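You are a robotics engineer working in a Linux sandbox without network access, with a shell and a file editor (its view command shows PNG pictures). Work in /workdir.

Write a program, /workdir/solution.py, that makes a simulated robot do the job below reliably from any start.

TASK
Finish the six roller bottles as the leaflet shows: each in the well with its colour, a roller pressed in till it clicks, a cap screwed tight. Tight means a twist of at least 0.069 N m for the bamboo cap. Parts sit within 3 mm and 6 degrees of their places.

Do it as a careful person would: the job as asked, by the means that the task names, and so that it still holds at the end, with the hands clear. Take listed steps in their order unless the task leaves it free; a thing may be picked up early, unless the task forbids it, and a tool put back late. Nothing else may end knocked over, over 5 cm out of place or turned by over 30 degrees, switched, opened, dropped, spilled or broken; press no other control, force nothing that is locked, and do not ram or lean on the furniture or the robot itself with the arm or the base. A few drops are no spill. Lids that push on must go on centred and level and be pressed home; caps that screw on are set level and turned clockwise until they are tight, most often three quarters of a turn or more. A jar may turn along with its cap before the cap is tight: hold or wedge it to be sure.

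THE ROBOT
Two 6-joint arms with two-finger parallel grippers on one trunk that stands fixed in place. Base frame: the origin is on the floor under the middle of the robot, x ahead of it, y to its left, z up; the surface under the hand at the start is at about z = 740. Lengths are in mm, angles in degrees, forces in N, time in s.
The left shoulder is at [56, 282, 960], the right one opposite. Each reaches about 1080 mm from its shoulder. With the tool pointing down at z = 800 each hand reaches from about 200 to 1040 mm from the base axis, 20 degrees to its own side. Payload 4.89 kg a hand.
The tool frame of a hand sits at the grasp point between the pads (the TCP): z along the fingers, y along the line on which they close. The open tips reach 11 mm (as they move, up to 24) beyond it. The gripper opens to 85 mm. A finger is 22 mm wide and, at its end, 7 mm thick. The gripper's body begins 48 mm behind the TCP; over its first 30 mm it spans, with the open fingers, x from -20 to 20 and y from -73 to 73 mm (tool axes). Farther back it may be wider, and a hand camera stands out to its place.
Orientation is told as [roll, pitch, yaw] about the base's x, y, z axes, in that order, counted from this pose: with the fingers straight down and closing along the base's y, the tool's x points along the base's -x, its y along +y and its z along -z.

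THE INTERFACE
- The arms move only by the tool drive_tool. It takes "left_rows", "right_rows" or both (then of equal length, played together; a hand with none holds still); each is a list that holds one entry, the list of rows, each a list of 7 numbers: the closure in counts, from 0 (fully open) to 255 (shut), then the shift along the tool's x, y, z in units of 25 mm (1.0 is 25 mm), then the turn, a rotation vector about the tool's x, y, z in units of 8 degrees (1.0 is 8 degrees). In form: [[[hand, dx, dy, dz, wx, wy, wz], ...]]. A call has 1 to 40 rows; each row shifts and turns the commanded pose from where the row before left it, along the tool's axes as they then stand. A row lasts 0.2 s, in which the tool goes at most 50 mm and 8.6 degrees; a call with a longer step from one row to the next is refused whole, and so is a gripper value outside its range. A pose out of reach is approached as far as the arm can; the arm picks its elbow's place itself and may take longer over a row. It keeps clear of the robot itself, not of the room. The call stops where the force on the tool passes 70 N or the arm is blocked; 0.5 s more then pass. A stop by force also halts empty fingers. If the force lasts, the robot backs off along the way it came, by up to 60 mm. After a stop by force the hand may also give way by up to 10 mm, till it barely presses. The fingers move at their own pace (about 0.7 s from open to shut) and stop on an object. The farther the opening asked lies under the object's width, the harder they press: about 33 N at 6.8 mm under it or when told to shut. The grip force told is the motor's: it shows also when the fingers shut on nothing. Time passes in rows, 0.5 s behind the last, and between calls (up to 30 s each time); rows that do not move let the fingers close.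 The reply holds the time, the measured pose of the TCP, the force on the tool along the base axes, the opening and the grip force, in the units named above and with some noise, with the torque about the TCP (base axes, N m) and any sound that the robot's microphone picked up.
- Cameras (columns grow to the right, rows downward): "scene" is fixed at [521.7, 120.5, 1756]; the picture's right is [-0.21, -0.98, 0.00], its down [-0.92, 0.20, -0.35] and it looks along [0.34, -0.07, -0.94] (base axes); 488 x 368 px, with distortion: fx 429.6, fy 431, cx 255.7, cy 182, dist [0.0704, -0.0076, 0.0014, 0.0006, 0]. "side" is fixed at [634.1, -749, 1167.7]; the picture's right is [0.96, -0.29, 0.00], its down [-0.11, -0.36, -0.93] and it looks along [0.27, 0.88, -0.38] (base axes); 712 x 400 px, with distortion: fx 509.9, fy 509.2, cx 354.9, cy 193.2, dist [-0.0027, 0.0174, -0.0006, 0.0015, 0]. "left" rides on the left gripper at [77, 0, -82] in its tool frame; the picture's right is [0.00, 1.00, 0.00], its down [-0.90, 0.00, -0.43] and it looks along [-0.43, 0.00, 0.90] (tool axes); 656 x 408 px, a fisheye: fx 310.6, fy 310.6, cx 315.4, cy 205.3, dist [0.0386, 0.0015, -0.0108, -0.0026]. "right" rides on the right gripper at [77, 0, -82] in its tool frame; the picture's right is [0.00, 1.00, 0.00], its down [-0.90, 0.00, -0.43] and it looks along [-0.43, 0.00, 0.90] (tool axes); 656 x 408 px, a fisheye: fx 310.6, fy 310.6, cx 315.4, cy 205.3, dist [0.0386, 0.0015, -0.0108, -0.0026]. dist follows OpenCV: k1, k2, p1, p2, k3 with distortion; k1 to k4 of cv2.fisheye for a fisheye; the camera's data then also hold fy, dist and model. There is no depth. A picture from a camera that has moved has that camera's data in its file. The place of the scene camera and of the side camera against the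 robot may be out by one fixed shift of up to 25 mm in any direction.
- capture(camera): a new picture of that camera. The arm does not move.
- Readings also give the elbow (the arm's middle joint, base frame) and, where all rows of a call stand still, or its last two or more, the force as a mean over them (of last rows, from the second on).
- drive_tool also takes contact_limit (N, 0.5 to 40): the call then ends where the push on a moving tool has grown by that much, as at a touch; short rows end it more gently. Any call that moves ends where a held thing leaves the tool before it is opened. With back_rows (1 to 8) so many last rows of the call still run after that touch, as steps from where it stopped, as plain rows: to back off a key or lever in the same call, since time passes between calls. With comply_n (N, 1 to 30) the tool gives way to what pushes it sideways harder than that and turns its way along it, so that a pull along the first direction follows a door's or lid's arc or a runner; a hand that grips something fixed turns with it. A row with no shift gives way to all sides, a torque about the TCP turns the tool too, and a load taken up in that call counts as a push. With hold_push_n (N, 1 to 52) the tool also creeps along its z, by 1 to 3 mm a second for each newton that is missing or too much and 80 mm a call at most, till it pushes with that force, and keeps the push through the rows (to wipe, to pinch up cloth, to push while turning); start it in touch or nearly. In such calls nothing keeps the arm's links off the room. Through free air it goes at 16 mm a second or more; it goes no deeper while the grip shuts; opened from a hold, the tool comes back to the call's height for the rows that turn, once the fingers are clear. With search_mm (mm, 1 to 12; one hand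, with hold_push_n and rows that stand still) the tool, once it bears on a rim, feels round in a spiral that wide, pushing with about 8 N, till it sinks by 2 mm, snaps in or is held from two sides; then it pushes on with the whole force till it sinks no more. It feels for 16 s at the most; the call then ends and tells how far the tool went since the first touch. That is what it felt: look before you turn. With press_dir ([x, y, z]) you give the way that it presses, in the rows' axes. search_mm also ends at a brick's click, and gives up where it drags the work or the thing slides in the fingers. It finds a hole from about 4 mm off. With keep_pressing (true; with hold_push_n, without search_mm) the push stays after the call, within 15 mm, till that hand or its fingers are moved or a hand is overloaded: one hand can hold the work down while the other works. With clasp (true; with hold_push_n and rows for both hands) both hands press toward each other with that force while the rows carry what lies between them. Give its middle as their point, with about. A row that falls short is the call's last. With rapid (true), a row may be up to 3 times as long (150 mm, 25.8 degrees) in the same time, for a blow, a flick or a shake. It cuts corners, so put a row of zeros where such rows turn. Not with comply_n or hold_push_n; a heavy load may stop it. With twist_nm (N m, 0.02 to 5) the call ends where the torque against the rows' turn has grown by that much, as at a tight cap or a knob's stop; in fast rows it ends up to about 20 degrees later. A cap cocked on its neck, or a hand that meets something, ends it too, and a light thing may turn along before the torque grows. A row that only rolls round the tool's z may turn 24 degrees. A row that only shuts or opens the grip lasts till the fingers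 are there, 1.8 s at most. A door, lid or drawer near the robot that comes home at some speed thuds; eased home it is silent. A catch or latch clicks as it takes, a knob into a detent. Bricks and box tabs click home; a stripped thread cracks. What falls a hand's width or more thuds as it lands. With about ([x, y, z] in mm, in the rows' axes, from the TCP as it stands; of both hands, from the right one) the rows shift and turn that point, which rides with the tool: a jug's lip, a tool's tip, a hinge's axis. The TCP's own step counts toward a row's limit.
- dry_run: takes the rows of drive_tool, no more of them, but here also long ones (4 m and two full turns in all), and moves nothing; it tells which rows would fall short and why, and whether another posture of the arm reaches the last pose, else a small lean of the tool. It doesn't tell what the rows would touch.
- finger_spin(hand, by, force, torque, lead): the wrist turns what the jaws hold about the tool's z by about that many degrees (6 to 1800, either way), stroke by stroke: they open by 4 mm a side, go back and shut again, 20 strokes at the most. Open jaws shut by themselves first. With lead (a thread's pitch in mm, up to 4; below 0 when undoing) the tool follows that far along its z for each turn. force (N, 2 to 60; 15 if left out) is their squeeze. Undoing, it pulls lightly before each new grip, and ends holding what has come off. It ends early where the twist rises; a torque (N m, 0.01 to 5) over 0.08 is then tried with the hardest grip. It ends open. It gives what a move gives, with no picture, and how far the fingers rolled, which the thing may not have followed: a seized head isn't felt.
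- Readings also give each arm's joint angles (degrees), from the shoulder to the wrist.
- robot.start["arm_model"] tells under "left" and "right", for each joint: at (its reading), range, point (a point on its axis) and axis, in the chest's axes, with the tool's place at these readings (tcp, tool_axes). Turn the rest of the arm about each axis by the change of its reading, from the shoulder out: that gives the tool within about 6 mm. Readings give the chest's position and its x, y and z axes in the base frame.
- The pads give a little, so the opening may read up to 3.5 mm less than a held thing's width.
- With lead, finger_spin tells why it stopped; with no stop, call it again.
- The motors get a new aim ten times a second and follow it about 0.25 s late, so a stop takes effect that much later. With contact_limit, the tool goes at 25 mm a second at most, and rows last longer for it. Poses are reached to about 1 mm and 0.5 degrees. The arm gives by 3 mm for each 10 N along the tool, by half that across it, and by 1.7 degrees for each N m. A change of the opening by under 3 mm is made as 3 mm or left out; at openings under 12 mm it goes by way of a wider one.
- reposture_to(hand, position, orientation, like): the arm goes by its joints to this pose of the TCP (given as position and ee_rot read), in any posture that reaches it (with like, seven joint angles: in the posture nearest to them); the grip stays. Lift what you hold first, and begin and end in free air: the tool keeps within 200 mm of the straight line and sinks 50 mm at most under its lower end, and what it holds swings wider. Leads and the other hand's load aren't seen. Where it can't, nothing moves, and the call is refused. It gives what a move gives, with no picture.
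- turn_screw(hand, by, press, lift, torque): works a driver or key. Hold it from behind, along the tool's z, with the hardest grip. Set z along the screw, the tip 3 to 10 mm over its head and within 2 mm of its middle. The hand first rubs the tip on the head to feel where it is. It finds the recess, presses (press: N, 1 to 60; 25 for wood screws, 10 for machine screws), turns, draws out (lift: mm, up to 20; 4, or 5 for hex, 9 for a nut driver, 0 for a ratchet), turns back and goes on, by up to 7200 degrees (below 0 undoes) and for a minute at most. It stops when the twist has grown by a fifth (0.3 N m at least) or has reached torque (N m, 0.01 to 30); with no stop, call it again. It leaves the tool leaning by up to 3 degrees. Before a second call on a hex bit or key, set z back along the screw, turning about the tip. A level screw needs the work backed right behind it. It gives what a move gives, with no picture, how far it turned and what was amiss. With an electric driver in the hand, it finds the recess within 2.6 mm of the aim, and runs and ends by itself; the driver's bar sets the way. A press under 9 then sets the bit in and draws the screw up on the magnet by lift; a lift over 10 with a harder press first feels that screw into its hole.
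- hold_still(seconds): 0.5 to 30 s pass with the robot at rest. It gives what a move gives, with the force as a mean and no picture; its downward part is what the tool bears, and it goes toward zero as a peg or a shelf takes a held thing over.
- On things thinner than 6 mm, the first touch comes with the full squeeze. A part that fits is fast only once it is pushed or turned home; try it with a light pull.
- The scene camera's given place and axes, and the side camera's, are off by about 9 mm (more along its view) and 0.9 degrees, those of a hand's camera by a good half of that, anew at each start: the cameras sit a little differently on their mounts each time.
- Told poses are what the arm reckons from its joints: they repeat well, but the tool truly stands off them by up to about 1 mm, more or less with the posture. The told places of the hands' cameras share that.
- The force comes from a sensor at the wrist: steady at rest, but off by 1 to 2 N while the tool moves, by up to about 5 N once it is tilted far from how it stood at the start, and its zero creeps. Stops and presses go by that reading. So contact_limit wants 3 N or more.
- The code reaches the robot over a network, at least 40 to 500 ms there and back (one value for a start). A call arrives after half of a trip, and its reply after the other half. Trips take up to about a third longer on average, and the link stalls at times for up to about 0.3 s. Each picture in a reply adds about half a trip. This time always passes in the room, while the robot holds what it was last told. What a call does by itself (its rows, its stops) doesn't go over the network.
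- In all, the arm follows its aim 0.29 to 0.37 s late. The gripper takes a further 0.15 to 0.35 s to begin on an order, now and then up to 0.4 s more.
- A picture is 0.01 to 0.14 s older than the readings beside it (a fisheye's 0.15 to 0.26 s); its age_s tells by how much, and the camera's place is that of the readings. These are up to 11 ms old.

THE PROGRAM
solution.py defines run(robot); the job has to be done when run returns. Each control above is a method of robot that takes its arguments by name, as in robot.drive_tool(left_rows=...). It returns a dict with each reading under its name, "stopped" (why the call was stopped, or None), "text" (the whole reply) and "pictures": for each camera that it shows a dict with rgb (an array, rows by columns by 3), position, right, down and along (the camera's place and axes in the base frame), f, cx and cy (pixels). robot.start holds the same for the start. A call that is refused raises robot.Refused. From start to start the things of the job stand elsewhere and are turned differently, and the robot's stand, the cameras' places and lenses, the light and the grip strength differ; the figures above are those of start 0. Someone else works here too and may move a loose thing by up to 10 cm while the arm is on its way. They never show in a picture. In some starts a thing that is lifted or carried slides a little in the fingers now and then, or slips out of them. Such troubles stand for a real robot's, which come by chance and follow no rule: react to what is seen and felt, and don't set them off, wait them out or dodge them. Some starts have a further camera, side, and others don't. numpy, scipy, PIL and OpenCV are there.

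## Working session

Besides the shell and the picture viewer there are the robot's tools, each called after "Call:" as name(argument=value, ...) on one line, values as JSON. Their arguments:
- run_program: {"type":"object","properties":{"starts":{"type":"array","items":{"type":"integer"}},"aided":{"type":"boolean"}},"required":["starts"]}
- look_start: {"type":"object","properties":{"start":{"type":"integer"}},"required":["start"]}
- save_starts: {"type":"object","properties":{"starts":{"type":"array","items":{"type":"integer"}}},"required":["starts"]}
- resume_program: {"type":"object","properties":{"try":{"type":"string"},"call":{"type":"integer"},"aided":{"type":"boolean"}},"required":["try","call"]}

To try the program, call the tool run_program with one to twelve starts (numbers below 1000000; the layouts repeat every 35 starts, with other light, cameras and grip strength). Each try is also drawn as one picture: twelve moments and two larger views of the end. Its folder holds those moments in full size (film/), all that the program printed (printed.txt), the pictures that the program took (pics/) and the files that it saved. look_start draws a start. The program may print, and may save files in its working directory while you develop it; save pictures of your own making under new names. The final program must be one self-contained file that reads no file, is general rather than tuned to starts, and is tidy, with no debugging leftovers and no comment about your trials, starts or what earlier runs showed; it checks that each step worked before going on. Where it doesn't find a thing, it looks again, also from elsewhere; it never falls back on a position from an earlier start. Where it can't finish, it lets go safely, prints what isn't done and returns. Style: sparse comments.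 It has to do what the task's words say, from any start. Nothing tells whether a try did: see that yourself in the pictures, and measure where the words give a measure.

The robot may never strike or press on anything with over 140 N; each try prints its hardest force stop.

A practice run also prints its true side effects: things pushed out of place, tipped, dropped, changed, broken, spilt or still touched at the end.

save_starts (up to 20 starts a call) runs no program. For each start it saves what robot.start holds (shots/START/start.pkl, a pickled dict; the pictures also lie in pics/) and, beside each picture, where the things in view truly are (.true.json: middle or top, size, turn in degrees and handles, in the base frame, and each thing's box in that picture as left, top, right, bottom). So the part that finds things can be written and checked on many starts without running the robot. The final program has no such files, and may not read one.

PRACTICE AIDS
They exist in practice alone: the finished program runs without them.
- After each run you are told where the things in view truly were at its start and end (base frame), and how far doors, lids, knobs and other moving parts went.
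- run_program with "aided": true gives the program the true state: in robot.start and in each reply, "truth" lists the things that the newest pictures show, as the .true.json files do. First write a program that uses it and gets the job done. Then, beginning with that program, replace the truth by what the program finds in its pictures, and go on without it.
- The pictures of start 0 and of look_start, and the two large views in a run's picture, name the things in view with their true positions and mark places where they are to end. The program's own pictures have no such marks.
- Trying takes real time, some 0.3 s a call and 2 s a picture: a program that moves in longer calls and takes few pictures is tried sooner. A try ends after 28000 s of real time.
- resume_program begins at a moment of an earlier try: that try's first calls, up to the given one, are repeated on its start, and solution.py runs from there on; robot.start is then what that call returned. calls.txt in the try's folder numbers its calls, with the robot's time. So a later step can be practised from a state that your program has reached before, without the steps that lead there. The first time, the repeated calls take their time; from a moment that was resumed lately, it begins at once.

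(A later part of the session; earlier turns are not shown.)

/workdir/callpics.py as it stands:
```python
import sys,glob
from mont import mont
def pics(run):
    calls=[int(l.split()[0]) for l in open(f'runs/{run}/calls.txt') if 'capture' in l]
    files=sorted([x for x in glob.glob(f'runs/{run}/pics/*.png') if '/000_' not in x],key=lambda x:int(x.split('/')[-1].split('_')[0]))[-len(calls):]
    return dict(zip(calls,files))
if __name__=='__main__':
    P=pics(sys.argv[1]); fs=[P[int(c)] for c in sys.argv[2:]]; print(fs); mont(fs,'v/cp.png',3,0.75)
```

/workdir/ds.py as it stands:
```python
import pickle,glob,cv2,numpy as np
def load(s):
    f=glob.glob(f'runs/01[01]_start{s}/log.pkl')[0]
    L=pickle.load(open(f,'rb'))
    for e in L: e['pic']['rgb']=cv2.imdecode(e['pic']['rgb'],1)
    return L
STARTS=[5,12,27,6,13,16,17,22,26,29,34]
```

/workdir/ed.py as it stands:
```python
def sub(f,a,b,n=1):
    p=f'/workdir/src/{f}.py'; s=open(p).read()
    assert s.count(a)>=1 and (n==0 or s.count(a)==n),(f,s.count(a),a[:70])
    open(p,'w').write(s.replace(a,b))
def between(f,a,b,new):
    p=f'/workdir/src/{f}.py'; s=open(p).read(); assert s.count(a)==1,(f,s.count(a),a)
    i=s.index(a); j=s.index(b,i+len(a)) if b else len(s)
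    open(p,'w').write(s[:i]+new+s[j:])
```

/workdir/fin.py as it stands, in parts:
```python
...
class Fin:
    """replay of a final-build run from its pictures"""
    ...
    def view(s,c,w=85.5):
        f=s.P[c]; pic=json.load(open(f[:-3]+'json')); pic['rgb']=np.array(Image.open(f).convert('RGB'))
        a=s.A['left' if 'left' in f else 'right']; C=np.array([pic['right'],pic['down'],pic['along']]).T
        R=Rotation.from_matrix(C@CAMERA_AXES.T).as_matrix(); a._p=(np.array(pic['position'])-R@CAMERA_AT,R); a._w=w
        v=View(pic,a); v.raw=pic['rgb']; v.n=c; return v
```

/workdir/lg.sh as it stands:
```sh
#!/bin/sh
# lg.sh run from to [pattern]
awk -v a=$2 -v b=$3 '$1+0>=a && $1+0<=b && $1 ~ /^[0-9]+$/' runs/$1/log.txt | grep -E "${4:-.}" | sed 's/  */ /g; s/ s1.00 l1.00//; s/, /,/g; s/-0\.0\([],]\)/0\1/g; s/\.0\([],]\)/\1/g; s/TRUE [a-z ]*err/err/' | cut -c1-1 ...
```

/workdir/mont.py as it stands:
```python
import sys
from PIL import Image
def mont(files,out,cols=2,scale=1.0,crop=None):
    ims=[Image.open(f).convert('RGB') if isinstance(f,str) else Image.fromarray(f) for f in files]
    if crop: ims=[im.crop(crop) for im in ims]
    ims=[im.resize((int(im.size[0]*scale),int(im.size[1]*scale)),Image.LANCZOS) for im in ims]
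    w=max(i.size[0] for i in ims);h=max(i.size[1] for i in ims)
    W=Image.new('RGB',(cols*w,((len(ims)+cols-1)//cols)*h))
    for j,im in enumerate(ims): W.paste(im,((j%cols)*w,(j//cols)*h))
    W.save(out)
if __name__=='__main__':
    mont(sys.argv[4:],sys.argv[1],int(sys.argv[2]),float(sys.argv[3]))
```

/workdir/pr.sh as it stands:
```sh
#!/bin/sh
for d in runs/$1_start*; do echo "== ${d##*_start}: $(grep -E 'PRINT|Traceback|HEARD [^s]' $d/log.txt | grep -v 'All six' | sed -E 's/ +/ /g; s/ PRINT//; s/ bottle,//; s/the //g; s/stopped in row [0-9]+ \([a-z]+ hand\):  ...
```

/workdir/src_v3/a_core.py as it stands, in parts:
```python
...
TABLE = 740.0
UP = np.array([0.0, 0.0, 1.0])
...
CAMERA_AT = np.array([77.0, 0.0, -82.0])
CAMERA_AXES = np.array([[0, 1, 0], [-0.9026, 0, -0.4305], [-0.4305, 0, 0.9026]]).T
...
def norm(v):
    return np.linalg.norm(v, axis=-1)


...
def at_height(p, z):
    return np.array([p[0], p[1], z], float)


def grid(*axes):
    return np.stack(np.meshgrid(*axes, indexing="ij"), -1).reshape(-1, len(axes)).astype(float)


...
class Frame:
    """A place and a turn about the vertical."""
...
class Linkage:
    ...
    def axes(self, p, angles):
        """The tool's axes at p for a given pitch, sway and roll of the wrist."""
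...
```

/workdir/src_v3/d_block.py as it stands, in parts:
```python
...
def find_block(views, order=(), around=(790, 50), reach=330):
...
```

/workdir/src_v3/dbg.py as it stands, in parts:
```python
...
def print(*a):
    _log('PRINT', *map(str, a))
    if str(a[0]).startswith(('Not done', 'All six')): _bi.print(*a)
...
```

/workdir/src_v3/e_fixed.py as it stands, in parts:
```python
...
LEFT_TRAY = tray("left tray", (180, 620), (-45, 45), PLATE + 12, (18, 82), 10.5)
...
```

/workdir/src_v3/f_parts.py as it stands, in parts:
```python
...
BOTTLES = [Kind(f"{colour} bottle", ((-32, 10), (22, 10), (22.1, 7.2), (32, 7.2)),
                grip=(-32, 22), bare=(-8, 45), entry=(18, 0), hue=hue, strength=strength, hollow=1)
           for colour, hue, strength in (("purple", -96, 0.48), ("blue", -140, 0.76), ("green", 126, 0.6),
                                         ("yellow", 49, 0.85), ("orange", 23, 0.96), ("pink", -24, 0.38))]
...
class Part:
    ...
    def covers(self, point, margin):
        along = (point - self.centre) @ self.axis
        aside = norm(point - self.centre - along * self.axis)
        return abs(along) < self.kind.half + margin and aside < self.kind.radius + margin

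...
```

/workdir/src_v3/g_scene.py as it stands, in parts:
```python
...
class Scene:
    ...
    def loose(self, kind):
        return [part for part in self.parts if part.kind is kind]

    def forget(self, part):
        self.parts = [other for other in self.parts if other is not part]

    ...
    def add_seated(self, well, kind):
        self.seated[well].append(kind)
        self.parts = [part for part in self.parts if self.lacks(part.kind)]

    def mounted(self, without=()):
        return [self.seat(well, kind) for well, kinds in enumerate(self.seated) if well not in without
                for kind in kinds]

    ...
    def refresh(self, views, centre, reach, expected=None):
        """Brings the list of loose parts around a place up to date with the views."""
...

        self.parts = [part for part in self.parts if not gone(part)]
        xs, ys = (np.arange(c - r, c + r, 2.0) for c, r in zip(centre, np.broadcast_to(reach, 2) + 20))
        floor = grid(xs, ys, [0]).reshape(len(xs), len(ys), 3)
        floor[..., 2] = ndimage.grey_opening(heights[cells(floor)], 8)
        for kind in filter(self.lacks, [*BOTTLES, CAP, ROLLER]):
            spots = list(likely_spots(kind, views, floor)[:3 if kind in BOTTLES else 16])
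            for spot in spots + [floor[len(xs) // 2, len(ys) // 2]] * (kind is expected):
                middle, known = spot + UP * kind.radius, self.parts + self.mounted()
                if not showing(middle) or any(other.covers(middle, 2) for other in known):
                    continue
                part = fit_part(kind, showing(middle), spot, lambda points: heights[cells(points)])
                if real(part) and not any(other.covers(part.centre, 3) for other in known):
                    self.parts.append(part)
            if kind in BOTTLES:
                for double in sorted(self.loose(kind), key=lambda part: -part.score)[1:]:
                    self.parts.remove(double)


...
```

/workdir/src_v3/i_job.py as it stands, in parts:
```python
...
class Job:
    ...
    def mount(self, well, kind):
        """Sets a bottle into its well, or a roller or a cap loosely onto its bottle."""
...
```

Call:
run_program(starts=[115,141,151,153,154,155,157,162,167], aided=true)

```text
start 115: the program ran to its end; ended at 1710 s after 837 calls; force stops 0; side effects: none; picture: runs/027_start115/film.png
truly, at the start (base frame, mm): bottle block middle [820.0, 155.0, 752.0], turned 162.0 degrees; purple roller bottle middle [964.0, 394.0, 780.0], turned 36.0 degrees; blue roller bottle middle [964.0, 440.0, 780.0], turned 67.0 degrees; green roller bottle middle [885.0, 573.0, 772.0], turned -131.0 degrees; yellow roller bottle middle [865.0, 420.0, 780.0], turned -113.0 degrees; orange roller bottle middle [876.0, 478.0, 780.0], turned -161.0 degrees; pink roller bottle middle [935.0, 599.0, 750.0], turned -5.0 degrees; steel roller middle [774.0, -20.0, 755.0], turned -21.0 degrees; bamboo cap middle [1006.0, -204.0, 754.0], turned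 31.0 degrees; steel roller middle [721.0, -47.0, 747.0], turned -17.0 degrees; bamboo cap middle [998.0, 11.0, 755.0], turned 87.0 degrees; steel roller middle [686.0, -125.0, 747.0], turned -36.0 degrees; bamboo cap middle [826.0, -11.0, 758.0], turned -99.0 degrees; steel roller middle [803.0, -85.0, 755.0], turned 12.0 degrees; bamboo cap middle [854.0, -152.0, 758.0], turned -18.0 degrees; steel roller middle [976.0, 9.0, 747.0], turned 57.0 degrees
truly, at the end (base frame, mm): bottle block middle [818.0, 154.0, 752.0], turned 162.0 degrees; purple roller bottle middle [911.0, 116.0, 778.0], turned 80.0 degrees; blue roller bottle middle [873.0, 128.0, 778.0], turned 19.0 degrees; green roller bottle middle [835.0, 141.0, 778.0], turned 169.0 degrees; yellow roller bottle middle [797.0, 153.0, 778.0], turned 128.0 degrees; orange roller bottle middle [759.0, 166.0, 778.0], turned -86.0 degrees; pink roller bottle middle [722.0, 179.0, 778.0], turned -141.0 degrees; steel roller middle [911.0, 116.0, 814.0], turned -64.0 degrees; bamboo cap middle [722.0, 179.0, 815.0], turned -66.0 degrees; steel roller middle [873.0, 128.0, 814.0], turned -59.0 degrees; bamboo cap middle [759.0, 166.0, 815.0], turned 16.0 degrees; steel roller middle [759.0, 166.0, 814.0], turned -38.0 degrees; bamboo cap middle [911.0, 116.0, 815.0], turned -77.0 degrees; steel roller middle [835.0, 141.0, 814.0], turned -168.0 degrees; bamboo cap middle [873.0, 128.0, 815.0], turned 121.0 degrees; steel roller middle [722.0, 179.0, 814.0], turned -82.0 degrees
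All six bottles are finished.

start 141: the program ran to its end; ended at 1404 s after 771 calls; force stops 0; side effects: none; picture: runs/027_start141/film.png
truly, at the start (base frame, mm): bottle block middle [745.0, 157.0, 752.0], turned -157.0 degrees; purple roller bottle middle [991.0, 490.0, 750.0], turned 89.0 degrees; blue roller bottle middle [868.0, 304.0, 772.0], turned 15.0 degrees; green roller bottle middle [931.0, 547.0, 780.0], turned -106.0 degrees; yellow roller bottle middle [894.0, 291.0, 750.0], turned 180.0 degrees; orange roller bottle middle [923.0, 374.0, 780.0], turned -44.0 degrees; pink roller bottle middle [758.0, 563.0, 780.0], turned -145.0 degrees; steel roller middle [631.0, -123.0, 747.0], turned 48.0 degrees; bamboo cap middle [893.0, -95.0, 758.0], turned -20.0 degrees; steel roller middle [688.0, -39.0, 755.0], turned -11.0 degrees; bamboo cap middle [865.0, -14.0, 758.0], turned -51.0 degrees; steel roller middle [667.0, -65.0, 747.0], turned 134.0 degrees; bamboo cap middle [848.0, 26.0, 750.0], turned -27.0 degrees; steel roller middle [767.0, -232.0, 755.0], turned 23.0 degrees; bamboo cap middle [757.0, -29.0, 758.0], turned -19.0 degrees; steel roller middle [895.0, -214.0, 755.0], turned 5.0 degrees
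truly, at the end (base frame, mm): bottle block middle [742.0, 158.0, 752.0], turned -156.0 degrees; purple roller bottle middle [835.0, 193.0, 778.0], turned -4.0 degrees; blue roller bottle middle [799.0, 177.0, 778.0], turned -25.0 degrees; green roller bottle middle [763.0, 161.0, 778.0], turned 62.0 degrees; yellow roller bottle middle [726.0, 145.0, 778.0], turned -71.0 degrees; orange roller bottle middle [689.0, 128.0, 778.0], turned 104.0 degrees; pink roller bottle middle [653.0, 111.0, 778.0], turned -22.0 degrees; steel roller middle [689.0, 128.0, 814.0], turned -54.0 degrees; bamboo cap middle [689.0, 128.0, 815.0], turned 138.0 degrees; steel roller middle [835.0, 193.0, 814.0], turned 2.0 degrees; bamboo cap middle [726.0, 145.0, 815.0], turned -119.0 degrees; steel roller middle [653.0, 111.0, 814.0], turned -56.0 degrees; bamboo cap middle [763.0, 161.0, 815.0], turned 42.0 degrees; steel roller middle [799.0, 177.0, 814.0], turned 127.0 degrees; bamboo cap middle [835.0, 193.0, 815.0], turned 21.0 degrees; steel roller middle [726.0, 145.0, 814.0], turned -137.0 degrees
All six bottles are finished.

start 151: the program ran to its end; ended at 1373 s after 757 calls; force stops 0; side effects: none; picture: runs/027_start151/film.png
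truly, at the start (base frame, mm): bottle block middle [864.0, 112.0, 752.0], turned -54.0 degrees; purple roller bottle middle [850.0, 344.0, 780.0], turned 9.0 degrees; blue roller bottle middle [810.0, 509.0, 780.0], turned -160.0 degrees; green roller bottle middle [958.0, 418.0, 780.0], turned -169.0 degrees; yellow roller bottle middle [865.0, 240.0, 750.0], turned 173.0 degrees; orange roller bottle middle [972.0, 261.0, 772.0], turned -154.0 degrees; pink roller bottle middle [982.0, 467.0, 780.0], turned -123.0 degrees; steel roller middle [660.0, -184.0, 747.0], turned -148.0 degrees; bamboo cap middle [798.0, 13.0, 750.0], turned -79.0 degrees; steel roller middle [745.0, -255.0, 755.0], turned 154.0 degrees; bamboo cap middle [961.0, -308.0, 750.0], turned -72.0 degrees; steel roller middle [707.0, -231.0, 747.0], turned -36.0 degrees; bamboo cap middle [882.0, -277.0, 758.0], turned -95.0 degrees; steel roller middle [884.0, -148.0, 755.0], turned -52.0 degrees; bamboo cap middle [1019.0, -51.0, 750.0], turned 26.0 degrees; steel roller middle [982.0, -115.0, 755.0], turned -3.0 degrees
truly, at the end (base frame, mm): bottle block middle [863.0, 110.0, 752.0], turned -55.0 degrees; purple roller bottle middle [811.0, 196.0, 778.0], turned -44.0 degrees; blue roller bottle middle [833.0, 163.0, 778.0], turned 69.0 degrees; green roller bottle middle [856.0, 130.0, 778.0], turned 112.0 degrees; yellow roller bottle middle [879.0, 98.0, 778.0], turned -114.0 degrees; orange roller bottle middle [902.0, 65.0, 778.0], turned -68.0 degrees; pink roller bottle middle [925.0, 32.0, 778.0], turned 150.0 degrees; steel roller middle [811.0, 196.0, 814.0], turned 11.0 degrees; bamboo cap middle [811.0, 196.0, 815.0], turned -160.0 degrees; steel roller middle [856.0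, 130.0, 814.0], turned -157.0 degrees; bamboo cap middle [902.0, 65.0, 815.0], turned -60.0 degrees; steel roller middle [833.0, 163.0, 814.0], turned -114.0 degrees; bamboo cap middle [856.0, 130.0, 815.0], turned -112.0 degrees; steel roller middle [902.0, 65.0, 814.0], turned -148.0 degrees; bamboo cap middle [925.0, 32.0, 815.0], turned 116.0 degrees; steel roller middle [925.0, 32.0, 814.0], turned 179.0 degrees
All six bottles are finished.

start 153: the program ran to its end; ended at 1742 s after 853 calls; force stops 0; side effects: none; picture: runs/027_start153/film.png
truly, at the start (base frame, mm): bottle block middle [805.0, 19.0, 752.0], turned 84.0 degrees; purple roller bottle middle [810.0, 199.0, 780.0], turned 44.0 degrees; blue roller bottle middle [813.0, 459.0, 750.0], turned -4.0 degrees; green roller bottle middle [832.0, 284.0, 780.0], turned -101.0 degrees; yellow roller bottle middle [846.0, 365.0, 780.0], turned -153.0 degrees; orange roller bottle middle [890.0, 401.0, 780.0], turned 166.0 degrees; pink roller bottle middle [952.0, 316.0, 780.0], turned 149.0 degrees; steel roller middle [790.0, -344.0, 755.0], turned 21.0 degrees; bamboo cap middle [942.0, -296.0, 758.0], turned 55.0 degrees; steel roller middle [711.0, -319.0, 747.0], turned 108.0 degrees; bamboo cap middle [1104.0, -291.0, 750.0], turned -178.0 degrees; steel roller middle [757.0, -426.0, 747.0], turned -72.0 degrees; bamboo cap middle [951.0, -251.0, 758.0], turned 85.0 degrees; steel roller middle [859.0, -213.0, 755.0], turned 35.0 degrees; bamboo cap middle [889.0, -251.0, 758.0], turned 88.0 degrees; steel roller middle [831.0, -136.0, 747.0], turned 79.0 degrees
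truly, at the end (base frame, mm): bottle block middle [803.0, 19.0, 752.0], turned 85.0 degrees; purple roller bottle middle [788.0, -80.0, 778.0], turned -39.0 degrees; blue roller bottle middle [791.0, -41.0, 778.0], turned 162.0 degrees; green roller bottle middle [793.0, -1.0, 778.0], turned 119.0 degrees; yellow roller bottle middle [797.0, 40.0, 778.0], turned 77.0 degrees; orange roller bottle middle [801.0, 79.0, 778.0], turned -172.0 degrees; pink roller bottle middle [804.0, 119.0, 778.0], turned -2.0 degrees; steel roller middle [791.0, -41.0, 814.0], turned 70.0 degrees; bamboo cap middle [791.0, -41.0, 815.0], turned 35.0 degrees; steel roller middle [788.0, -80.0, 814.0], turned 31.0 degrees; bamboo cap middle [804.0, 119.0, 815.0], turned 119.0 degrees; steel roller middle [804.0, 119.0, 814.0], turned -105.0 degrees; bamboo cap middle [793.0, -1.0, 815.0], turned 32.0 degrees; steel roller middle [797.0, 40.0, 814.0], turned 123.0 degrees; bamboo cap middle [788.0, -80.0, 815.0], turned -88.0 degrees; steel roller middle [801.0, 79.0, 814.0], turned -148.0 degrees
All six bottles are finished.

start 154: the program ran to its end; ended at 1950 s after 831 calls; force stops 0; side effects: none; picture: runs/027_start154/film.png
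truly, at the start (base frame, mm): bottle block middle [817.0, 86.0, 752.0], turned 179.0 degrees; purple roller bottle middle [937.0, 323.0, 780.0], turned 14.0 degrees; blue roller bottle middle [813.0, 288.0, 780.0], turned -105.0 degrees; green roller bottle middle [818.0, 411.0, 780.0], turned -108.0 degrees; yellow roller bottle middle [881.0, 232.0, 750.0], turned -1.0 degrees; orange roller bottle middle [956.0, 452.0, 772.0], turned -91.0 degrees; pink roller bottle middle [899.0, 411.0, 780.0], turned -133.0 degrees; steel roller middle [742.0, -139.0, 755.0], turned -21.0 degrees; bamboo cap middle [813.0, -194.0, 758.0], turned -16.0 degrees; steel roller middle [690.0, -167.0, 755.0], turned 87.0 degrees; bamboo cap middle [886.0, -64.0, 758.0], turned -37.0 degrees; steel roller middle [646.0, -226.0, 747.0], turned 124.0 degrees; bamboo cap middle [849.0, -280.0, 758.0], turned -98.0 degrees; steel roller middle [775.0, -70.0, 755.0], turned -32.0 degrees; bamboo cap middle [937.0, -134.0, 758.0], turned -144.0 degrees; steel roller middle [806.0, -309.0, 747.0], turned 180.0 degrees
truly, at the end (base frame, mm): bottle block middle [816.0, 86.0, 752.0], turned 179.0 degrees; purple roller bottle middle [916.0, 78.0, 778.0], turned -21.0 degrees; blue roller bottle middle [876.0, 78.0, 778.0], turned 170.0 degrees; green roller bottle middle [837.0, 79.0, 778.0], turned 11.0 degrees; yellow roller bottle middle [796.0, 80.0, 778.0], turned -54.0 degrees; orange roller bottle middle [756.0, 80.0, 778.0], turned -131.0 degrees; pink roller bottle middle [716.0, 81.0, 778.0], turned -159.0 degrees; steel roller middle [876.0, 78.0, 814.0], turned 162.0 degrees; bamboo cap middle [876.0, 78.0, 815.0], turned 121.0 degrees; steel roller middle [916.0,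 78.0, 814.0], turned -117.0 degrees; bamboo cap middle [796.0, 80.0, 815.0], turned 95.0 degrees; steel roller middle [756.0, 80.0, 814.0], turned 29.0 degrees; bamboo cap middle [837.0, 79.0, 815.0], turned 136.0 degrees; steel roller middle [837.0, 79.0, 814.0], turned -174.0 degrees; bamboo cap middle [756.0, 80.0, 815.0], turned -11.0 degrees; steel roller middle [796.0, 80.0, 814.0], turned -15.0 degrees
All six bottles are finished.

start 155: the program ran to its end; ended at 1679 s after 825 calls; force stops 0; side effects: none; picture: runs/027_start155/film.png
truly, at the start (base frame, mm): bottle block middle [755.0, 146.0, 752.0], turned -155.0 degrees; purple roller bottle middle [979.0, 542.0, 750.0], turned -88.0 degrees; blue roller bottle middle [945.0, 370.0, 780.0], turned 159.0 degrees; green roller bottle middle [816.0, 399.0, 780.0], turned 85.0 degrees; yellow roller bottle middle [811.0, 289.0, 750.0], turned -176.0 degrees; orange roller bottle middle [753.0, 604.0, 750.0], turned 1.0 degrees; pink roller bottle middle [931.0, 328.0, 780.0], turned 8.0 degrees; steel roller middle [667.0, -66.0, 747.0], turned 89.0 degrees; bamboo cap middle [993.0, -77.0, 750.0], turned 151.0 degrees; steel roller middle [744.0, -100.0, 755.0], turned 147.0 degrees; bamboo cap middle [997.0, -125.0, 750.0], turned 159.0 degrees; steel roller middle [675.0, -45.0, 747.0], turned 6.0 degrees; bamboo cap middle [814.0, -285.0, 750.0], turned 158.0 degrees; steel roller middle [894.0, -37.0, 755.0], turned 108.0 degrees; bamboo cap middle [874.0, -134.0, 758.0], turned 96.0 degrees; steel roller middle [821.0, -251.0, 747.0], turned -78.0 degrees
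truly, at the end (base frame, mm): bottle block middle [753.0, 149.0, 752.0], turned -154.0 degrees; purple roller bottle middle [845.0, 187.0, 778.0], turned 103.0 degrees; blue roller bottle middle [809.0, 170.0, 778.0], turned -48.0 degrees; green roller bottle middle [773.0, 152.0, 778.0], turned -136.0 degrees; yellow roller bottle middle [738.0, 134.0, 778.0], turned 157.0 degrees; orange roller bottle middle [702.0, 117.0, 778.0], turned -73.0 degrees; pink roller bottle middle [667.0, 98.0, 778.0], turned -170.0 degrees; steel roller middle [845.0, 187.0, 814.0], turned 110.0 degrees; bamboo cap middle [667.0, 98.0, 815.0], turned -137.0 degrees; steel roller middle [773.0, 152.0, 814.0], turned 113.0 degrees; bamboo cap middle [702.0, 117.0, 815.0], turned -143.0 degrees; steel roller middle [809.0, 170.0, 814.0], turned 90.0 degrees; bamboo cap middle [773.0, 152.0, 815.0], turned 158.0 degrees; steel roller middle [702.0, 117.0, 814.0], turned 93.0 degrees; bamboo cap middle [845.0, 187.0, 815.0], turned 163.0 degrees; steel roller middle [738.0, 134.0, 814.0], turned 135.0 degrees
All six bottles are finished.

start 157: the program ran to its end; ended at 1497 s after 790 calls; force stops 0; side effects: none; picture: runs/027_start157/film.png
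truly, at the start (base frame, mm): bottle block middle [796.0, 66.0, 752.0], turned -120.0 degrees; purple roller bottle middle [857.0, 461.0, 780.0], turned -104.0 degrees; blue roller bottle middle [789.0, 185.0, 750.0], turned -175.0 degrees; green roller bottle middle [986.0, 361.0, 750.0], turned -84.0 degrees; yellow roller bottle middle [951.0, 305.0, 780.0], turned -8.0 degrees; orange roller bottle middle [904.0, 276.0, 780.0], turned -86.0 degrees; pink roller bottle middle [902.0, 238.0, 780.0], turned -47.0 degrees; steel roller middle [724.0, -321.0, 755.0], turned -103.0 degrees; bamboo cap middle [863.0, -302.0, 758.0], turned 144.0 degrees; steel roller middle [692.0, -244.0, 755.0], turned -110.0 degrees; bamboo cap middle [860.0, -105.0, 758.0], turned -171.0 degrees; steel roller middle [637.0, -285.0, 747.0], turned 145.0 degrees; bamboo cap middle [936.0, -288.0, 758.0], turned 156.0 degrees; steel roller middle [943.0, -127.0, 755.0], turned -17.0 degrees; bamboo cap middle [903.0, -115.0, 758.0], turned 146.0 degrees; steel roller middle [899.0, -176.0, 755.0], turned 49.0 degrees
truly, at the end (base frame, mm): bottle block middle [793.0, 66.0, 752.0], turned -119.0 degrees; purple roller bottle middle [847.0, 150.0, 778.0], turned 119.0 degrees; blue roller bottle middle [828.0, 115.0, 778.0], turned -101.0 degrees; green roller bottle middle [809.0, 80.0, 778.0], turned -79.0 degrees; yellow roller bottle middle [789.0, 46.0, 778.0], turned -25.0 degrees; orange roller bottle middle [770.0, 11.0, 778.0], turned 72.0 degrees; pink roller bottle middle [751.0, -25.0, 778.0], turned 142.0 degrees; steel roller middle [809.0, 80.0, 814.0], turned 153.0 degrees; bamboo cap middle [789.0, 46.0, 815.0], turned 152.0 degrees; steel roller middle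 [828.0, 115.0, 814.0], turned -132.0 degrees; bamboo cap middle [809.0, 80.0, 815.0], turned 174.0 degrees; steel roller middle [847.0, 150.0, 814.0], turned 21.0 degrees; bamboo cap middle [751.0, -25.0, 815.0], turned -173.0 degrees; steel roller middle [751.0, -25.0, 814.0], turned 136.0 degrees; bamboo cap middle [770.0, 11.0, 815.0], turned 150.0 degrees; steel roller middle [770.0, 11.0, 814.0], turned 119.0 degrees
All six bottles are finished.

start 162: the program ran to its end; ended at 1584 s after 853 calls; force stops 0; side effects: none; picture: runs/027_start162/film.png
truly, at the start (base frame, mm): bottle block middle [838.0, 157.0, 752.0], turned -24.0 degrees; purple roller bottle middle [819.0, 311.0, 780.0], turned -180.0 degrees; blue roller bottle middle [913.0, 228.0, 750.0], turned 0.0 degrees; green roller bottle middle [802.0, 260.0, 772.0], turned 178.0 degrees; yellow roller bottle middle [875.0, 492.0, 780.0], turned -167.0 degrees; orange roller bottle middle [939.0, 504.0, 780.0], turned 155.0 degrees; pink roller bottle middle [940.0, 331.0, 780.0], turned -81.0 degrees; steel roller middle [739.0, -228.0, 755.0], turned -147.0 degrees; bamboo cap middle [798.0, -91.0, 758.0], turned -158.0 degrees; steel roller middle [679.0, -289.0, 751.0], turned 58.0 degrees; bamboo cap middle [925.0, -37.0, 754.0], turned 101.0 degrees; steel roller middle [744.0, -151.0, 755.0], turned -54.0 degrees; bamboo cap middle [915.0, -275.0, 758.0], turned 115.0 degrees; steel roller middle [878.0, -171.0, 755.0], turned 28.0 degrees; bamboo cap middle [1011.0, -154.0, 750.0], turned 39.0 degrees; steel roller middle [847.0, -18.0, 747.0], turned -85.0 degrees
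truly, at the end (base frame, mm): bottle block middle [836.0, 154.0, 752.0], turned -25.0 degrees; purple roller bottle middle [749.0, 203.0, 778.0], turned -176.0 degrees; blue roller bottle middle [785.0, 185.0, 778.0], turned 146.0 degrees; green roller bottle middle [821.0, 168.0, 778.0], turned 146.0 degrees; yellow roller bottle middle [857.0, 151.0, 778.0], turned 62.0 degrees; orange roller bottle middle [894.0, 134.0, 778.0], turned 88.0 degrees; pink roller bottle middle [930.0, 117.0, 778.0], turned -156.0 degrees; steel roller middle [749.0, 203.0, 814.0], turned -72.0 degrees; bamboo cap middle [749.0, 203.0, 815.0], turned -71.0 degrees; steel roller middle [894.0, 134.0, 814.0], turned -68.0 degrees; bamboo cap middle [857.0, 151.0, 815.0], turned -126.0 degrees; steel roller middle [785.0, 185.0, 814.0], turned 131.0 degrees; bamboo cap middle [821.0, 168.0, 815.0], turned -114.0 degrees; steel roller middle [857.0, 151.0, 814.0], turned 4.0 degrees; bamboo cap middle [930.0, 117.0, 815.0], turned -177.0 degrees; steel roller middle [930.0, 117.0, 814.0], turned 11.0 degrees
All six bottles are finished.

start 167: the program ran to its end; ended at 1675 s after 890 calls; force stops 0; side effects: none; picture: runs/027_start167/film.png
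truly, at the start (base frame, mm): bottle block middle [732.0, 158.0, 752.0], turned 152.0 degrees; purple roller bottle middle [933.0, 442.0, 780.0], turned -159.0 degrees; blue roller bottle middle [889.0, 380.0, 780.0], turned 125.0 degrees; green roller bottle middle [898.0, 520.0, 772.0], turned 126.0 degrees; yellow roller bottle middle [900.0, 208.0, 750.0], turned -152.0 degrees; orange roller bottle middle [975.0, 361.0, 772.0], turned 62.0 degrees; pink roller bottle middle [890.0, 312.0, 780.0], turned -19.0 degrees; steel roller middle [693.0, -161.0, 755.0], turned 11.0 degrees; bamboo cap middle [802.0, -231.0, 758.0], turned -2.0 degrees; steel roller middle [743.0, -220.0, 755.0], turned 171.0 degrees; bamboo cap middle [856.0, -81.0, 758.0], turned -121.0 degrees; steel roller middle [673.0, -202.0, 747.0], turned 138.0 degrees; bamboo cap middle [865.0, -58.0, 758.0], turned -134.0 degrees; steel roller middle [899.0, -216.0, 755.0], turned 35.0 degrees; bamboo cap middle [752.0, -145.0, 763.0], turned 106.0 degrees; steel roller middle [817.0, -275.0, 755.0], turned 39.0 degrees
truly, at the end (base frame, mm): bottle block middle [732.0, 158.0, 752.0], turned 151.0 degrees; purple roller bottle middle [817.0, 103.0, 778.0], turned 68.0 degrees; blue roller bottle middle [782.0, 123.0, 778.0], turned 47.0 degrees; green roller bottle middle [746.0, 142.0, 778.0], turned 37.0 degrees; yellow roller bottle middle [711.0, 161.0, 778.0], turned -166.0 degrees; orange roller bottle middle [676.0, 181.0, 778.0], turned 28.0 degrees; pink roller bottle middle [641.0, 200.0, 778.0], turned -83.0 degrees; steel roller middle [782.0, 123.0, 814.0], turned -165.0 degrees; bamboo cap middle [782.0, 123.0, 815.0], turned 82.0 degrees; steel roller middle [746.0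, 142.0, 814.0], turned 72.0 degrees; bamboo cap middle [711.0, 161.0, 815.0], turned 70.0 degrees; steel roller middle [817.0, 103.0, 814.0], turned 111.0 degrees; bamboo cap middle [676.0, 181.0, 815.0], turned 176.0 degrees; steel roller middle [676.0, 181.0, 814.0], turned -166.0 degrees; bamboo cap middle [817.0, 103.0, 815.0], turned -170.0 degrees; steel roller middle [711.0, 161.0, 814.0], turned 162.0 degrees
All six bottles are finished.
```

```bash
cd /workdir; ./pr.sh 027; grep -h "=calibrate" runs/027_start115/log.txt; grep -n "pink" runs/027_start115/log.txt | cut -c1-220; for d in runs/027_*; do echo $d snaps $(grep -c "HEARD snap" $d/log.txt) $(grep HEARD $d/log.txt | grep -v snap | awk '{print $3}' | tr '\n' ' '); done
```

```text
== 115:  357 pink roller: roller is not in fingers;
== 141: 
== 151: 
== 153:  106 blue seating: blue bottle is not in fingers; 431 purple cap: cap is not in fingers;
== 154:  383 HEARD thud; 383 pink roller: roller is not in fingers;
== 155: 
== 157:  92 blue seating: blue bottle is not in fingers;
== 162: 
== 167:  127 green seating: green bottle did not go in;
  15  =calibrate F(820.1,155.7,163.0) [2.0,1.0,8.1,-0.2,0.9,-0.3] [pu,bl,gr,ye,or,pi]
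  38  =calibrate F(820.6,155.1,162.6) [11.8,-1.5,-8.0,-0.0,-0.2,-0.2] [pu,bl,gr,ye,or,pi]
11:          <pink bottle [934.4,599.0,750.0] ax[0.09, 1.0, 0.0] s0.27 l0.09>
23:          <pink bottle [934.4,599.0,750.0] ax[0.09, 1.0, 0.0] s0.27 l0.09>
104: 159  mount 5 pink bottle
105: 159   fetch pink bottle
106: 159    inspect <pink bottle [934.4,599.0,750.0] ax[0.09, 1.0, 0.0] s0.27 l0.09>
107: 163     =inspect <pink bottle [934.6,598.9,750.0] ax[0.08, 1.0, 0.0] s0.30 l0.09> v49 TRUE pink roller bottle err[-0.4,-0.1,0.0] tilt90
108: 163    pick <pink bottle [934.6,598.9,750.0] ax[0.08, 1.0, 0.0] s0.30 l0.09> G(m7.5 left [935.4,608.5,765.6] R[0,0,85] o32 b8.7 d0)
111: 168     =pick <pink bottle [9.9,0.0,15.8] ax[-1.0, -0.0, -0.0] s1.00 l1.00> 19.60
113: 173     =set_down <pink bottle [610.7,310.5,750.2] ax[1.0, 0.0, 0.0] s0.20 l1.00>
114: 173    inspect <pink bottle [610.7,310.5,750.2] ax[1.0, 0.0, 0.0] s0.20 l1.00>
115: 177     =inspect <pink bottle [610.3,310.7,750.0] ax[1.0, 0.0, 0.0] s0.31 l0.09> v51 TRUE pink roller bottle err[-0.7,0.7,0.0] tilt90
116: 177    pick <pink bottle [610.3,310.7,750.0] ax[1.0, 0.0, 0.0] s0.31 l0.09> G(m8.3 left [631.7,310.8,766.3] R[0,45,0] o32 b6.1 d1)
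119: 182     =pick <pink bottle [3.0,0.0,26.7] ax[-0.71, -0.0, -0.71] s1.00 l1.00> 19.60
226: 357 PRINT pink bottle, roller: the roller is not in the fingers
runs/027_start115 snaps 6
runs/027_start141 snaps 6
runs/027_start151 snaps 6
runs/027_start153 snaps 6
runs/027_start154 snaps 6 thud
runs/027_start155 snaps 6
runs/027_start157 snaps 6
runs/027_start162 snaps 6
runs/027_start167 snaps 6
```

```bash
cd /workdir && cat > t65.py <<'E'
from fin import *
F=Fin('026_start115'); F.A['left'].mount=np.array([2.2,1.0,6.9,-0.2,0.9,-0.3]); sc=F.sc
def show(t): print(t,[(p.kind.name,p.centre.round().tolist(),p.axis.round(1).tolist(),round(float(p.score),2)) for p in sc.parts if norm(p.centre-[935,599,750])<45])
def target(V):
    return np.mean([v.eye+(d:=v.axes@[0,-.165,1])*(765-v.eye[2])/d[2] for v in V],0)
print(F.calls[:48])
mid=at_height(sc.fixtures[LEFT_TRAY].origin,TABLE)
sc.refresh([F.view(c) for c in F.calls[7:14]],mid-[30,50,0],(330,360)); show('survey')
sc.block=find_block([F.view(162)],BOTTLES,(620,60),150)
cs=[c for c in F.calls[25:] if c<167]
for a,b in zip(cs,cs[1:]):
    V=[F.view(a),F.view(b)]
    if b-a<=3 and min(target([v])[0] for v in V)>750:
        t=target(V)
        if a==164: sc.forget(sc.loose(BOTTLES[5])[0])
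        sc.refresh(V,t,125,BOTTLES[5] if a==164 else None); show((a,b,t.round()))
for cs in ([168,170,172,174,176,178,180],[200,202,204,206,208,210,212]):
    sc.refresh([F.view(c) for c in cs],mid-[30,50,0],(330,360)); show(cs[0])
E
python t65.py
```

```text
[3, 5, 7, 9, 11, 13, 15, 17, 19, 21, 23, 25, 27, 29, 32, 34, 36, 38, 40, 42, 44, 46, 48, 50, 52, 54, 67, 69, 76, 83, 86, 88, 90, 92, 99, 106, 108, 110, 117, 124, 126, 128, 135, 144, 146, 148, 155, 162]
survey [('pink bottle', [934.0, 598.0, 750.0], [0.1, 1.0, 0.0], 0.26)]
(67, 69, array([993., 378., 765.])) [('pink bottle', [934.0, 598.0, 750.0], [0.1, 1.0, 0.0], 0.26)]
(86, 88, array([938., 481., 765.])) [('pink bottle', [934.0, 598.0, 750.0], [0.1, 1.0, 0.0], 0.26), ('roller', [905.0, 573.0, 747.0], [0.4, 0.9, -0.1], 0.14)]
(88, 90, array([975., 460., 765.])) [('pink bottle', [934.0, 598.0, 750.0], [0.1, 1.0, 0.0], 0.26), ('roller', [908.0, 569.0, 747.0], [1.0, 0.2, -0.1], 0.14)]
(90, 92, array([977., 437., 765.])) [('pink bottle', [934.0, 598.0, 750.0], [0.1, 1.0, 0.0], 0.26), ('roller', [908.0, 569.0, 747.0], [1.0, 0.2, -0.1], 0.14)]
(108, 110, array([898., 550., 765.])) [('pink bottle', [934.0, 598.0, 750.0], [0.1, 1.0, 0.0], 0.26), ('roller', [908.0, 569.0, 747.0], [1.0, 0.2, -0.1], 0.14)]
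(126, 128, array([875., 413., 765.])) [('pink bottle', [934.0, 598.0, 750.0], [0.1, 1.0, 0.0], 0.26), ('roller', [908.0, 569.0, 747.0], [1.0, 0.2, -0.1], 0.14)]
(146, 148, array([873., 479., 765.])) [('pink bottle', [934.0, 598.0, 750.0], [0.1, 1.0, 0.0], 0.26)]
(164, 166, array([925., 544., 765.])) [('pink bottle', [934.0, 599.0, 750.0], [0.1, 1.0, -0.0], 0.32)]
168 [('pink bottle', [934.0, 599.0, 750.0], [0.1, 1.0, -0.0], 0.32)]
200 [('pink bottle', [934.0, 599.0, 750.0], [0.1, 1.0, -0.0], 0.32)]
```

```bash
cd /workdir && cat > t66.py <<'E'
from fin import *
import lib
F=Fin('026_start115'); sc=F.sc; m0=F.A['left'].mount.copy(); home=sc.block
def show(t): return [(p.kind.name[:4],p.centre.round().astype(int).tolist(),p.axis.round(1).tolist(),round(float(p.score),2)) for p in sc.parts if norm(p.centre-[935,599,750])<30 or p.kind is BOTTLES[5]]
mid=at_height(sc.fixtures[LEFT_TRAY].origin,TABLE)
for m in (m0,[2.3,-.5,7,-.25,1.3,-.5],[2.0,1.0,8.1,-0.2,0.9,-0.3]):
  F.A['left'].mount=np.array(m)
  for seed in range(3):
    sc.parts=[]; sc.block=home; sc.seated=[[] for _ in range(6)]; H=[]
    sc.refresh([F.view(c) for c in F.calls[7:14]],mid-[30,50,0],(330,360)); H.append(('s',show(0)))
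    sc.block=Frame([600,60,0],90)
    for i,(cs,t) in enumerate((((67,69),(964,394,780)),((86,90,92),(964,440,780)),((108,110),(885,573,772)),((126,128),(865,420,780)),((146,148),(876,478,780)),((164,166),None))):
        K=BOTTLES[i]
        if t is None: t=sc.loose(K)[0].centre if sc.loose(K) else (930,570,750)
        for p in sc.loose(K): sc.forget(p)
        sc.refresh([F.view(c) for c in cs],np.array(t,float),125,K); s=show(0)
        if s!=H[-1][1]: H.append((cs[0],s))
        if i<5: sc.add_seated(i,K)
    print(H,flush=True)
E
python t66.py
```

```text
[('s', [('pink', [935, 598, 750], [0.1, 1.0, 0.0], 0.22)]), (164, [('pink', [933, 599, 750], [0.1, 1.0, 0.0], 0.3)])]
[('s', [('pink', [935, 598, 750], [0.1, 1.0, -0.0], 0.22)]), (164, [('pink', [933, 599, 750], [0.1, 1.0, -0.0], 0.3)])]
[('s', [('pink', [935, 598, 750], [0.1, 1.0, -0.0], 0.22)]), (164, [('pink', [933, 599, 750], [0.1, 1.0, -0.0], 0.3)])]
[('s', [('pink', [935, 598, 750], [0.1, 1.0, 0.0], 0.23)]), (164, [('pink', [934, 599, 750], [0.1, 1.0, 0.0], 0.31)])]
[('s', [('pink', [935, 598, 750], [0.1, 1.0, -0.0], 0.23)]), (164, [('pink', [933, 599, 750], [0.1, 1.0, 0.0], 0.31)])]
[('s', [('pink', [935, 598, 750], [0.1, 1.0, 0.0], 0.23)]), (164, [('pink', [933, 599, 750], [0.1, 1.0, -0.0], 0.31)])]
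[('s', [('pink', [934, 598, 750], [0.1, 1.0, -0.0], 0.26)]), (164, [('pink', [934, 599, 750], [0.1, 1.0, -0.0], 0.31)])]
[('s', [('pink', [934, 598, 750], [0.1, 1.0, -0.0], 0.26)]), (164, [('pink', [934, 598, 750], [0.1, 1.0, -0.0], 0.31)])]
[('s', [('pink', [934, 598, 750], [0.1, 1.0, -0.0], 0.26)]), (164, [('pink', [934, 599, 750], [0.1, 1.0, -0.0], 0.31)])]
```

```bash
cd /workdir && cat > t67.py <<'E'
from fin import *
F=Fin('026_start115'); sc=F.sc; F.A['left'].mount=np.array([2.2,1.0,6.9,-0.2,0.9,-0.3]); K=BOTTLES[5]
def show(t): print(t,[(p.kind.name[:4],p.centre.round().astype(int).tolist(),p.axis.round(1).tolist(),round(float(p.score),2)) for p in sc.parts if norm(p.centre-[935,599,750])<40 or p.kind is K])
G=grid(np.arange(850,1000,3),np.arange(480,650,3),[750,760,772,780]); ok=np.ones(len(G),bool)
for c in (164,166):
    v=F.view(c); p,R=v.tool; s=(G-(p+R@CAMERA_AT))@(R@CAMERA_AXES); s=s/s[:,2:]; ok&=(abs(s[:,0])<.2)&(s[:,1]>-.25)&(s[:,1]<-.08)
for z in (750,760,772,780):
    g=G[ok&(G[:,2]==z)]; print(z,len(g) and (g.min(0),g.max(0)))
mid=at_height(sc.fixtures[LEFT_TRAY].origin,TABLE); sc.block=Frame([600,60,0],90); sc.seated=[[k] for k in BOTTLES[:5]]+[[K]]
for cs in (F.calls[7:14],(86,90,92),(108,110),(146,148),(164,166)):
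    sc.parts=[]; sc.seated[5]=[K]
    sc.refresh([F.view(c) for c in cs],np.array([900,560,750.]),125); show(('no bottle listed',cs[0]))
    sc.seated[5]=[]
    for c2 in ((164,166),[168,170,172,174,176,178,180],[200,202,204,206,208,210,212]):
        for p in sc.loose(K): sc.forget(p)
        sc.refresh([F.view(c) for c in c2],np.array([925,550,750.]),125); show(('   ',c2[0]))
E
python t67.py; python callpics.py 026_start115 23 27 90 108 110 148
```

```text
750 (array([910., 525., 750.]), array([946., 561., 750.]))
760 (array([913., 528., 760.]), array([940., 561., 760.]))
772 (array([916., 528., 772.]), array([931., 561., 772.]))
780 (array([916., 531., 780.]), array([925., 546., 780.]))
('no bottle listed', 17) [('roll', [935, 595, 747], [1.0, -0.1, -0.1], 0.2)]
('   ', 164) [('roll', [935, 595, 747], [1.0, -0.1, -0.1], 0.2)]
('   ', 168) [('roll', [935, 595, 747], [1.0, -0.1, -0.1], 0.2)]
('   ', 200) [('roll', [935, 595, 747], [1.0, -0.1, -0.1], 0.2)]
('no bottle listed', 86) [('roll', [932, 603, 747], [-0.9, 0.5, -0.1], 0.24)]
('   ', 164) [('roll', [932, 603, 747], [-0.9, 0.5, -0.1], 0.24)]
('   ', 168) [('roll', [932, 603, 747], [-0.9, 0.5, -0.1], 0.24)]
('   ', 200) [('roll', [932, 603, 747], [-0.9, 0.5, -0.1], 0.24)]
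('no bottle listed', 108) [('roll', [934, 602, 747], [-1.0, 0.2, -0.1], 0.27)]
('   ', 164) [('roll', [934, 602, 747], [-1.0, 0.2, -0.1], 0.27)]
('   ', 168) [('pink', [934, 601, 750], [0.1, 1.0, -0.0], 0.29)]
('   ', 200) [('pink', [934, 599, 750], [0.1, 1.0, 0.0], 0.26)]
('no bottle listed', 146) [('roll', [933, 605, 747], [-1.0, -0.0, -0.1], 0.26)]
('   ', 164) [('roll', [933, 605, 747], [-1.0, -0.0, -0.1], 0.26)]
('   ', 168) [('roll', [933, 605, 747], [-1.0, -0.0, -0.1], 0.26)]
('   ', 200) [('roll', [933, 605, 747], [-1.0, -0.0, -0.1], 0.26), ('roll', [935, 592, 747], [1.0, -0.0, -0.1], 0.2)]
('no bottle listed', 164) [('roll', [931, 601, 747], [0.0, 1.0, -0.1], 0.32)]
('   ', 164) [('roll', [931, 601, 747], [0.0, 1.0, -0.1], 0.32)]
('   ', 168) [('roll', [931, 601, 747], [0.0, 1.0, -0.1], 0.32)]
('   ', 200) [('roll', [931, 601, 747], [0.0, 1.0, -0.1], 0.32)]
['runs/026_start115/pics/028_left.png', 'runs/026_start115/pics/032_left.png', 'runs/026_start115/pics/112_left.png', 'runs/026_start115/pics/133_left.png', 'runs/026_start115/pics/135_left.png', 'runs/026_start115/pics/178_left.png']
```

View /workdir/v/cp.png

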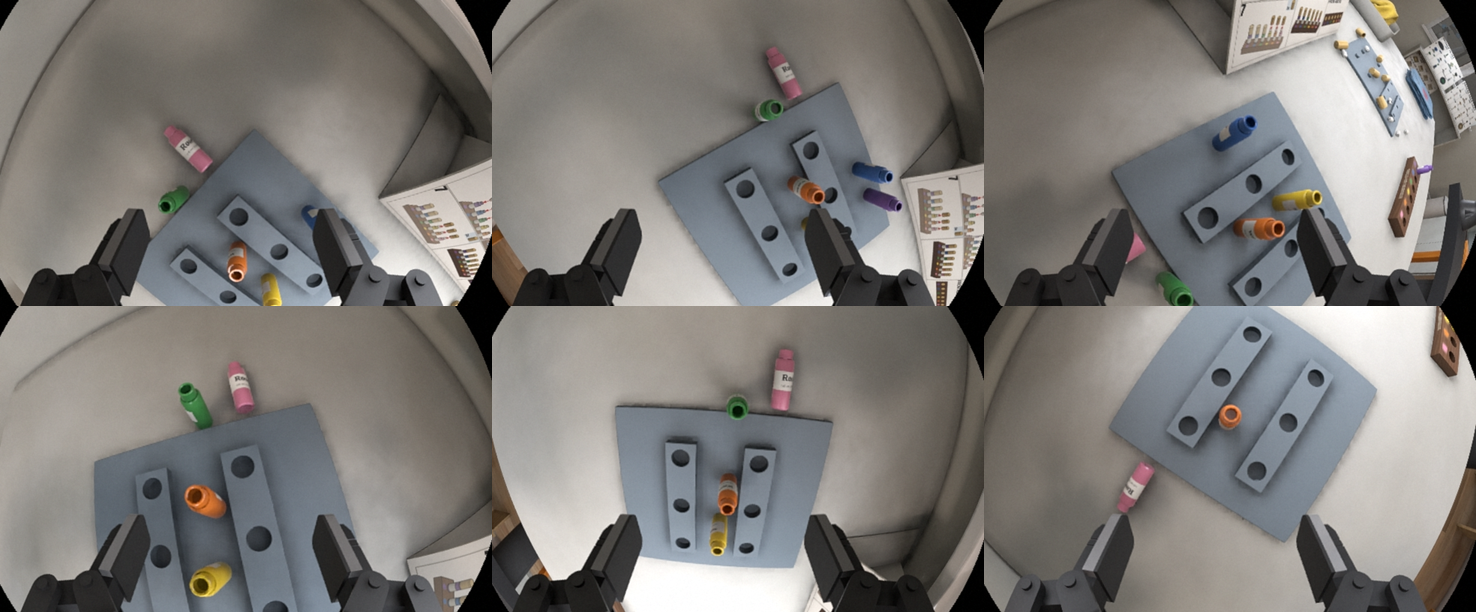

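```bash
cd /workdir && cat > e12.py <<'E'
from ed import *
sub('g_scene',"""                middle, known = spot + UP * kind.radius, self.parts + self.mounted()
""","""                # Smaller parts give way to larger ones: a bottle's label can pass for a roller.
                smaller = [other for other in self.parts if other.kind.half < kind.half]
                known = [other for other in self.parts + self.mounted() if other not in smaller]
                middle = spot + UP * kind.radius
""")
sub('g_scene',"""                    self.parts.append(part)
            if kind in BOTTLES:""","""                    inside = [other for other in smaller if part.covers(other.centre, 1)]
                    self.parts = [other for other in self.parts if other not in inside] + [part]
            if kind in BOTTLES:""")
E
python e12.py && python t67.py | tail -20; ./lg.sh 027_start167 108 150 | cut -c1-200
```

```text
('no bottle listed', 17) [('roll', [935, 595, 747], [1.0, -0.1, -0.1], 0.2)]
('   ', 164) [('pink', [934, 599, 750], [0.1, 1.0, 0.0], 0.32)]
('   ', 168) [('pink', [934, 601, 750], [0.1, 1.0, -0.0], 0.29)]
('   ', 200) [('pink', [934, 599, 750], [0.1, 1.0, 0.0], 0.26)]
('no bottle listed', 86) [('roll', [932, 603, 747], [-0.9, 0.5, -0.1], 0.24)]
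('   ', 164) [('pink', [934, 599, 750], [0.1, 1.0, -0.0], 0.32)]
('   ', 168) [('pink', [934, 601, 750], [0.1, 1.0, -0.0], 0.29)]
('   ', 200) [('pink', [934, 599, 750], [0.1, 1.0, -0.0], 0.26)]
('no bottle listed', 108) [('roll', [934, 602, 747], [-1.0, 0.2, -0.1], 0.27)]
('   ', 164) [('pink', [934, 599, 750], [0.1, 1.0, -0.0], 0.32)]
('   ', 168) [('pink', [934, 601, 750], [0.1, 1.0, -0.0], 0.29)]
('   ', 200) [('pink', [934, 599, 750], [0.1, 1.0, -0.0], 0.26)]
('no bottle listed', 146) [('roll', [933, 605, 747], [-1.0, 0.0, -0.1], 0.26)]
('   ', 164) [('pink', [934, 599, 750], [0.1, 1.0, 0.0], 0.32)]
('   ', 168) [('pink', [934, 601, 750], [0.1, 1.0, 0.0], 0.29)]
('   ', 200) [('pink', [934, 599, 750], [0.1, 1.0, -0.0], 0.26)]
('no bottle listed', 164) [('roll', [931, 601, 747], [0.0, 1.0, -0.1], 0.32)]
('   ', 164) [('pink', [934, 599, 750], [0.1, 1.0, 0.0], 0.32)]
('   ', 168) [('pink', [934, 601, 750], [0.1, 1.0, 0.0], 0.29)]
('   ', 200) [('pink', [934, 599, 750], [0.1, 1.0, -0.0], 0.26)]
 109 =lower [896.2,519.9,792.6] -0.90
 111 INHAND [-0.2,-0.5,0.3] tilt-0 down [0,0,1]
 111 =pick <green bottle [-1.6,0,19.7] ax[0,0,-1]> 19.60
 113 =track_block v36 F(581,61.1,91.0) err[0,0.1]
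 114 SLIP [-0.3,0.1,4.1] tilt-0 down [0,0,1]
 116 =lower [573.4,42.5,794.7] 7.21
 118 =push 8 [573.4,42.6,801.9]
 121 =track_block v37 F(581.5,61.2,88.0) err[0.5,0.2]
 124 =lower [572.8,43.1,794.7] 7.01
 126 =push 8 [573.2,42.9,801.7]
 127 !! mount the green bottle did not go in
 127 PRINT green bottle,seating: the green bottle did not go in
 127 recover
 132 =lower [578.4,300,790.7] 4.82
 134 =set_down <green bottle [579.1,299.8,775.8] ax[0,0,1] s0.20 l1.00>
 134 seat_bottle 2
 134 mount 2 green bottle
 134 fetch green bottle
 134 inspect <green bottle [579.1,299.8,775.8] ax[0,0,1] s0.20 l1.00>
 138 =inspect <green bottle [578.8,299.5,772] ax[0,0,1] s0.30 l0.18> v39 err[-0.2,-0.5,0] tilt0
 138 pick <green bottle [578.8,299.5,772] ax[0,0,1] s0.30 l0.18> G(m9.4 left [579,299.6,793.6] R[0,0,13] o32 b10.8 d1)
 141 =lower [579,299.6,793.6] 0.14
 143 INHAND [-0.5,-0.5,0.2] tilt1 down [0,0,1]
 143 =pick <green bottle [0.7,0,21.7] ax[0,0,-1]> 19.90
 145 =track_block v40 F(582.4,60.7,84.5) err[0.4,-0.3]
 148 =lower [573,40.9,796.7] 3.11
```

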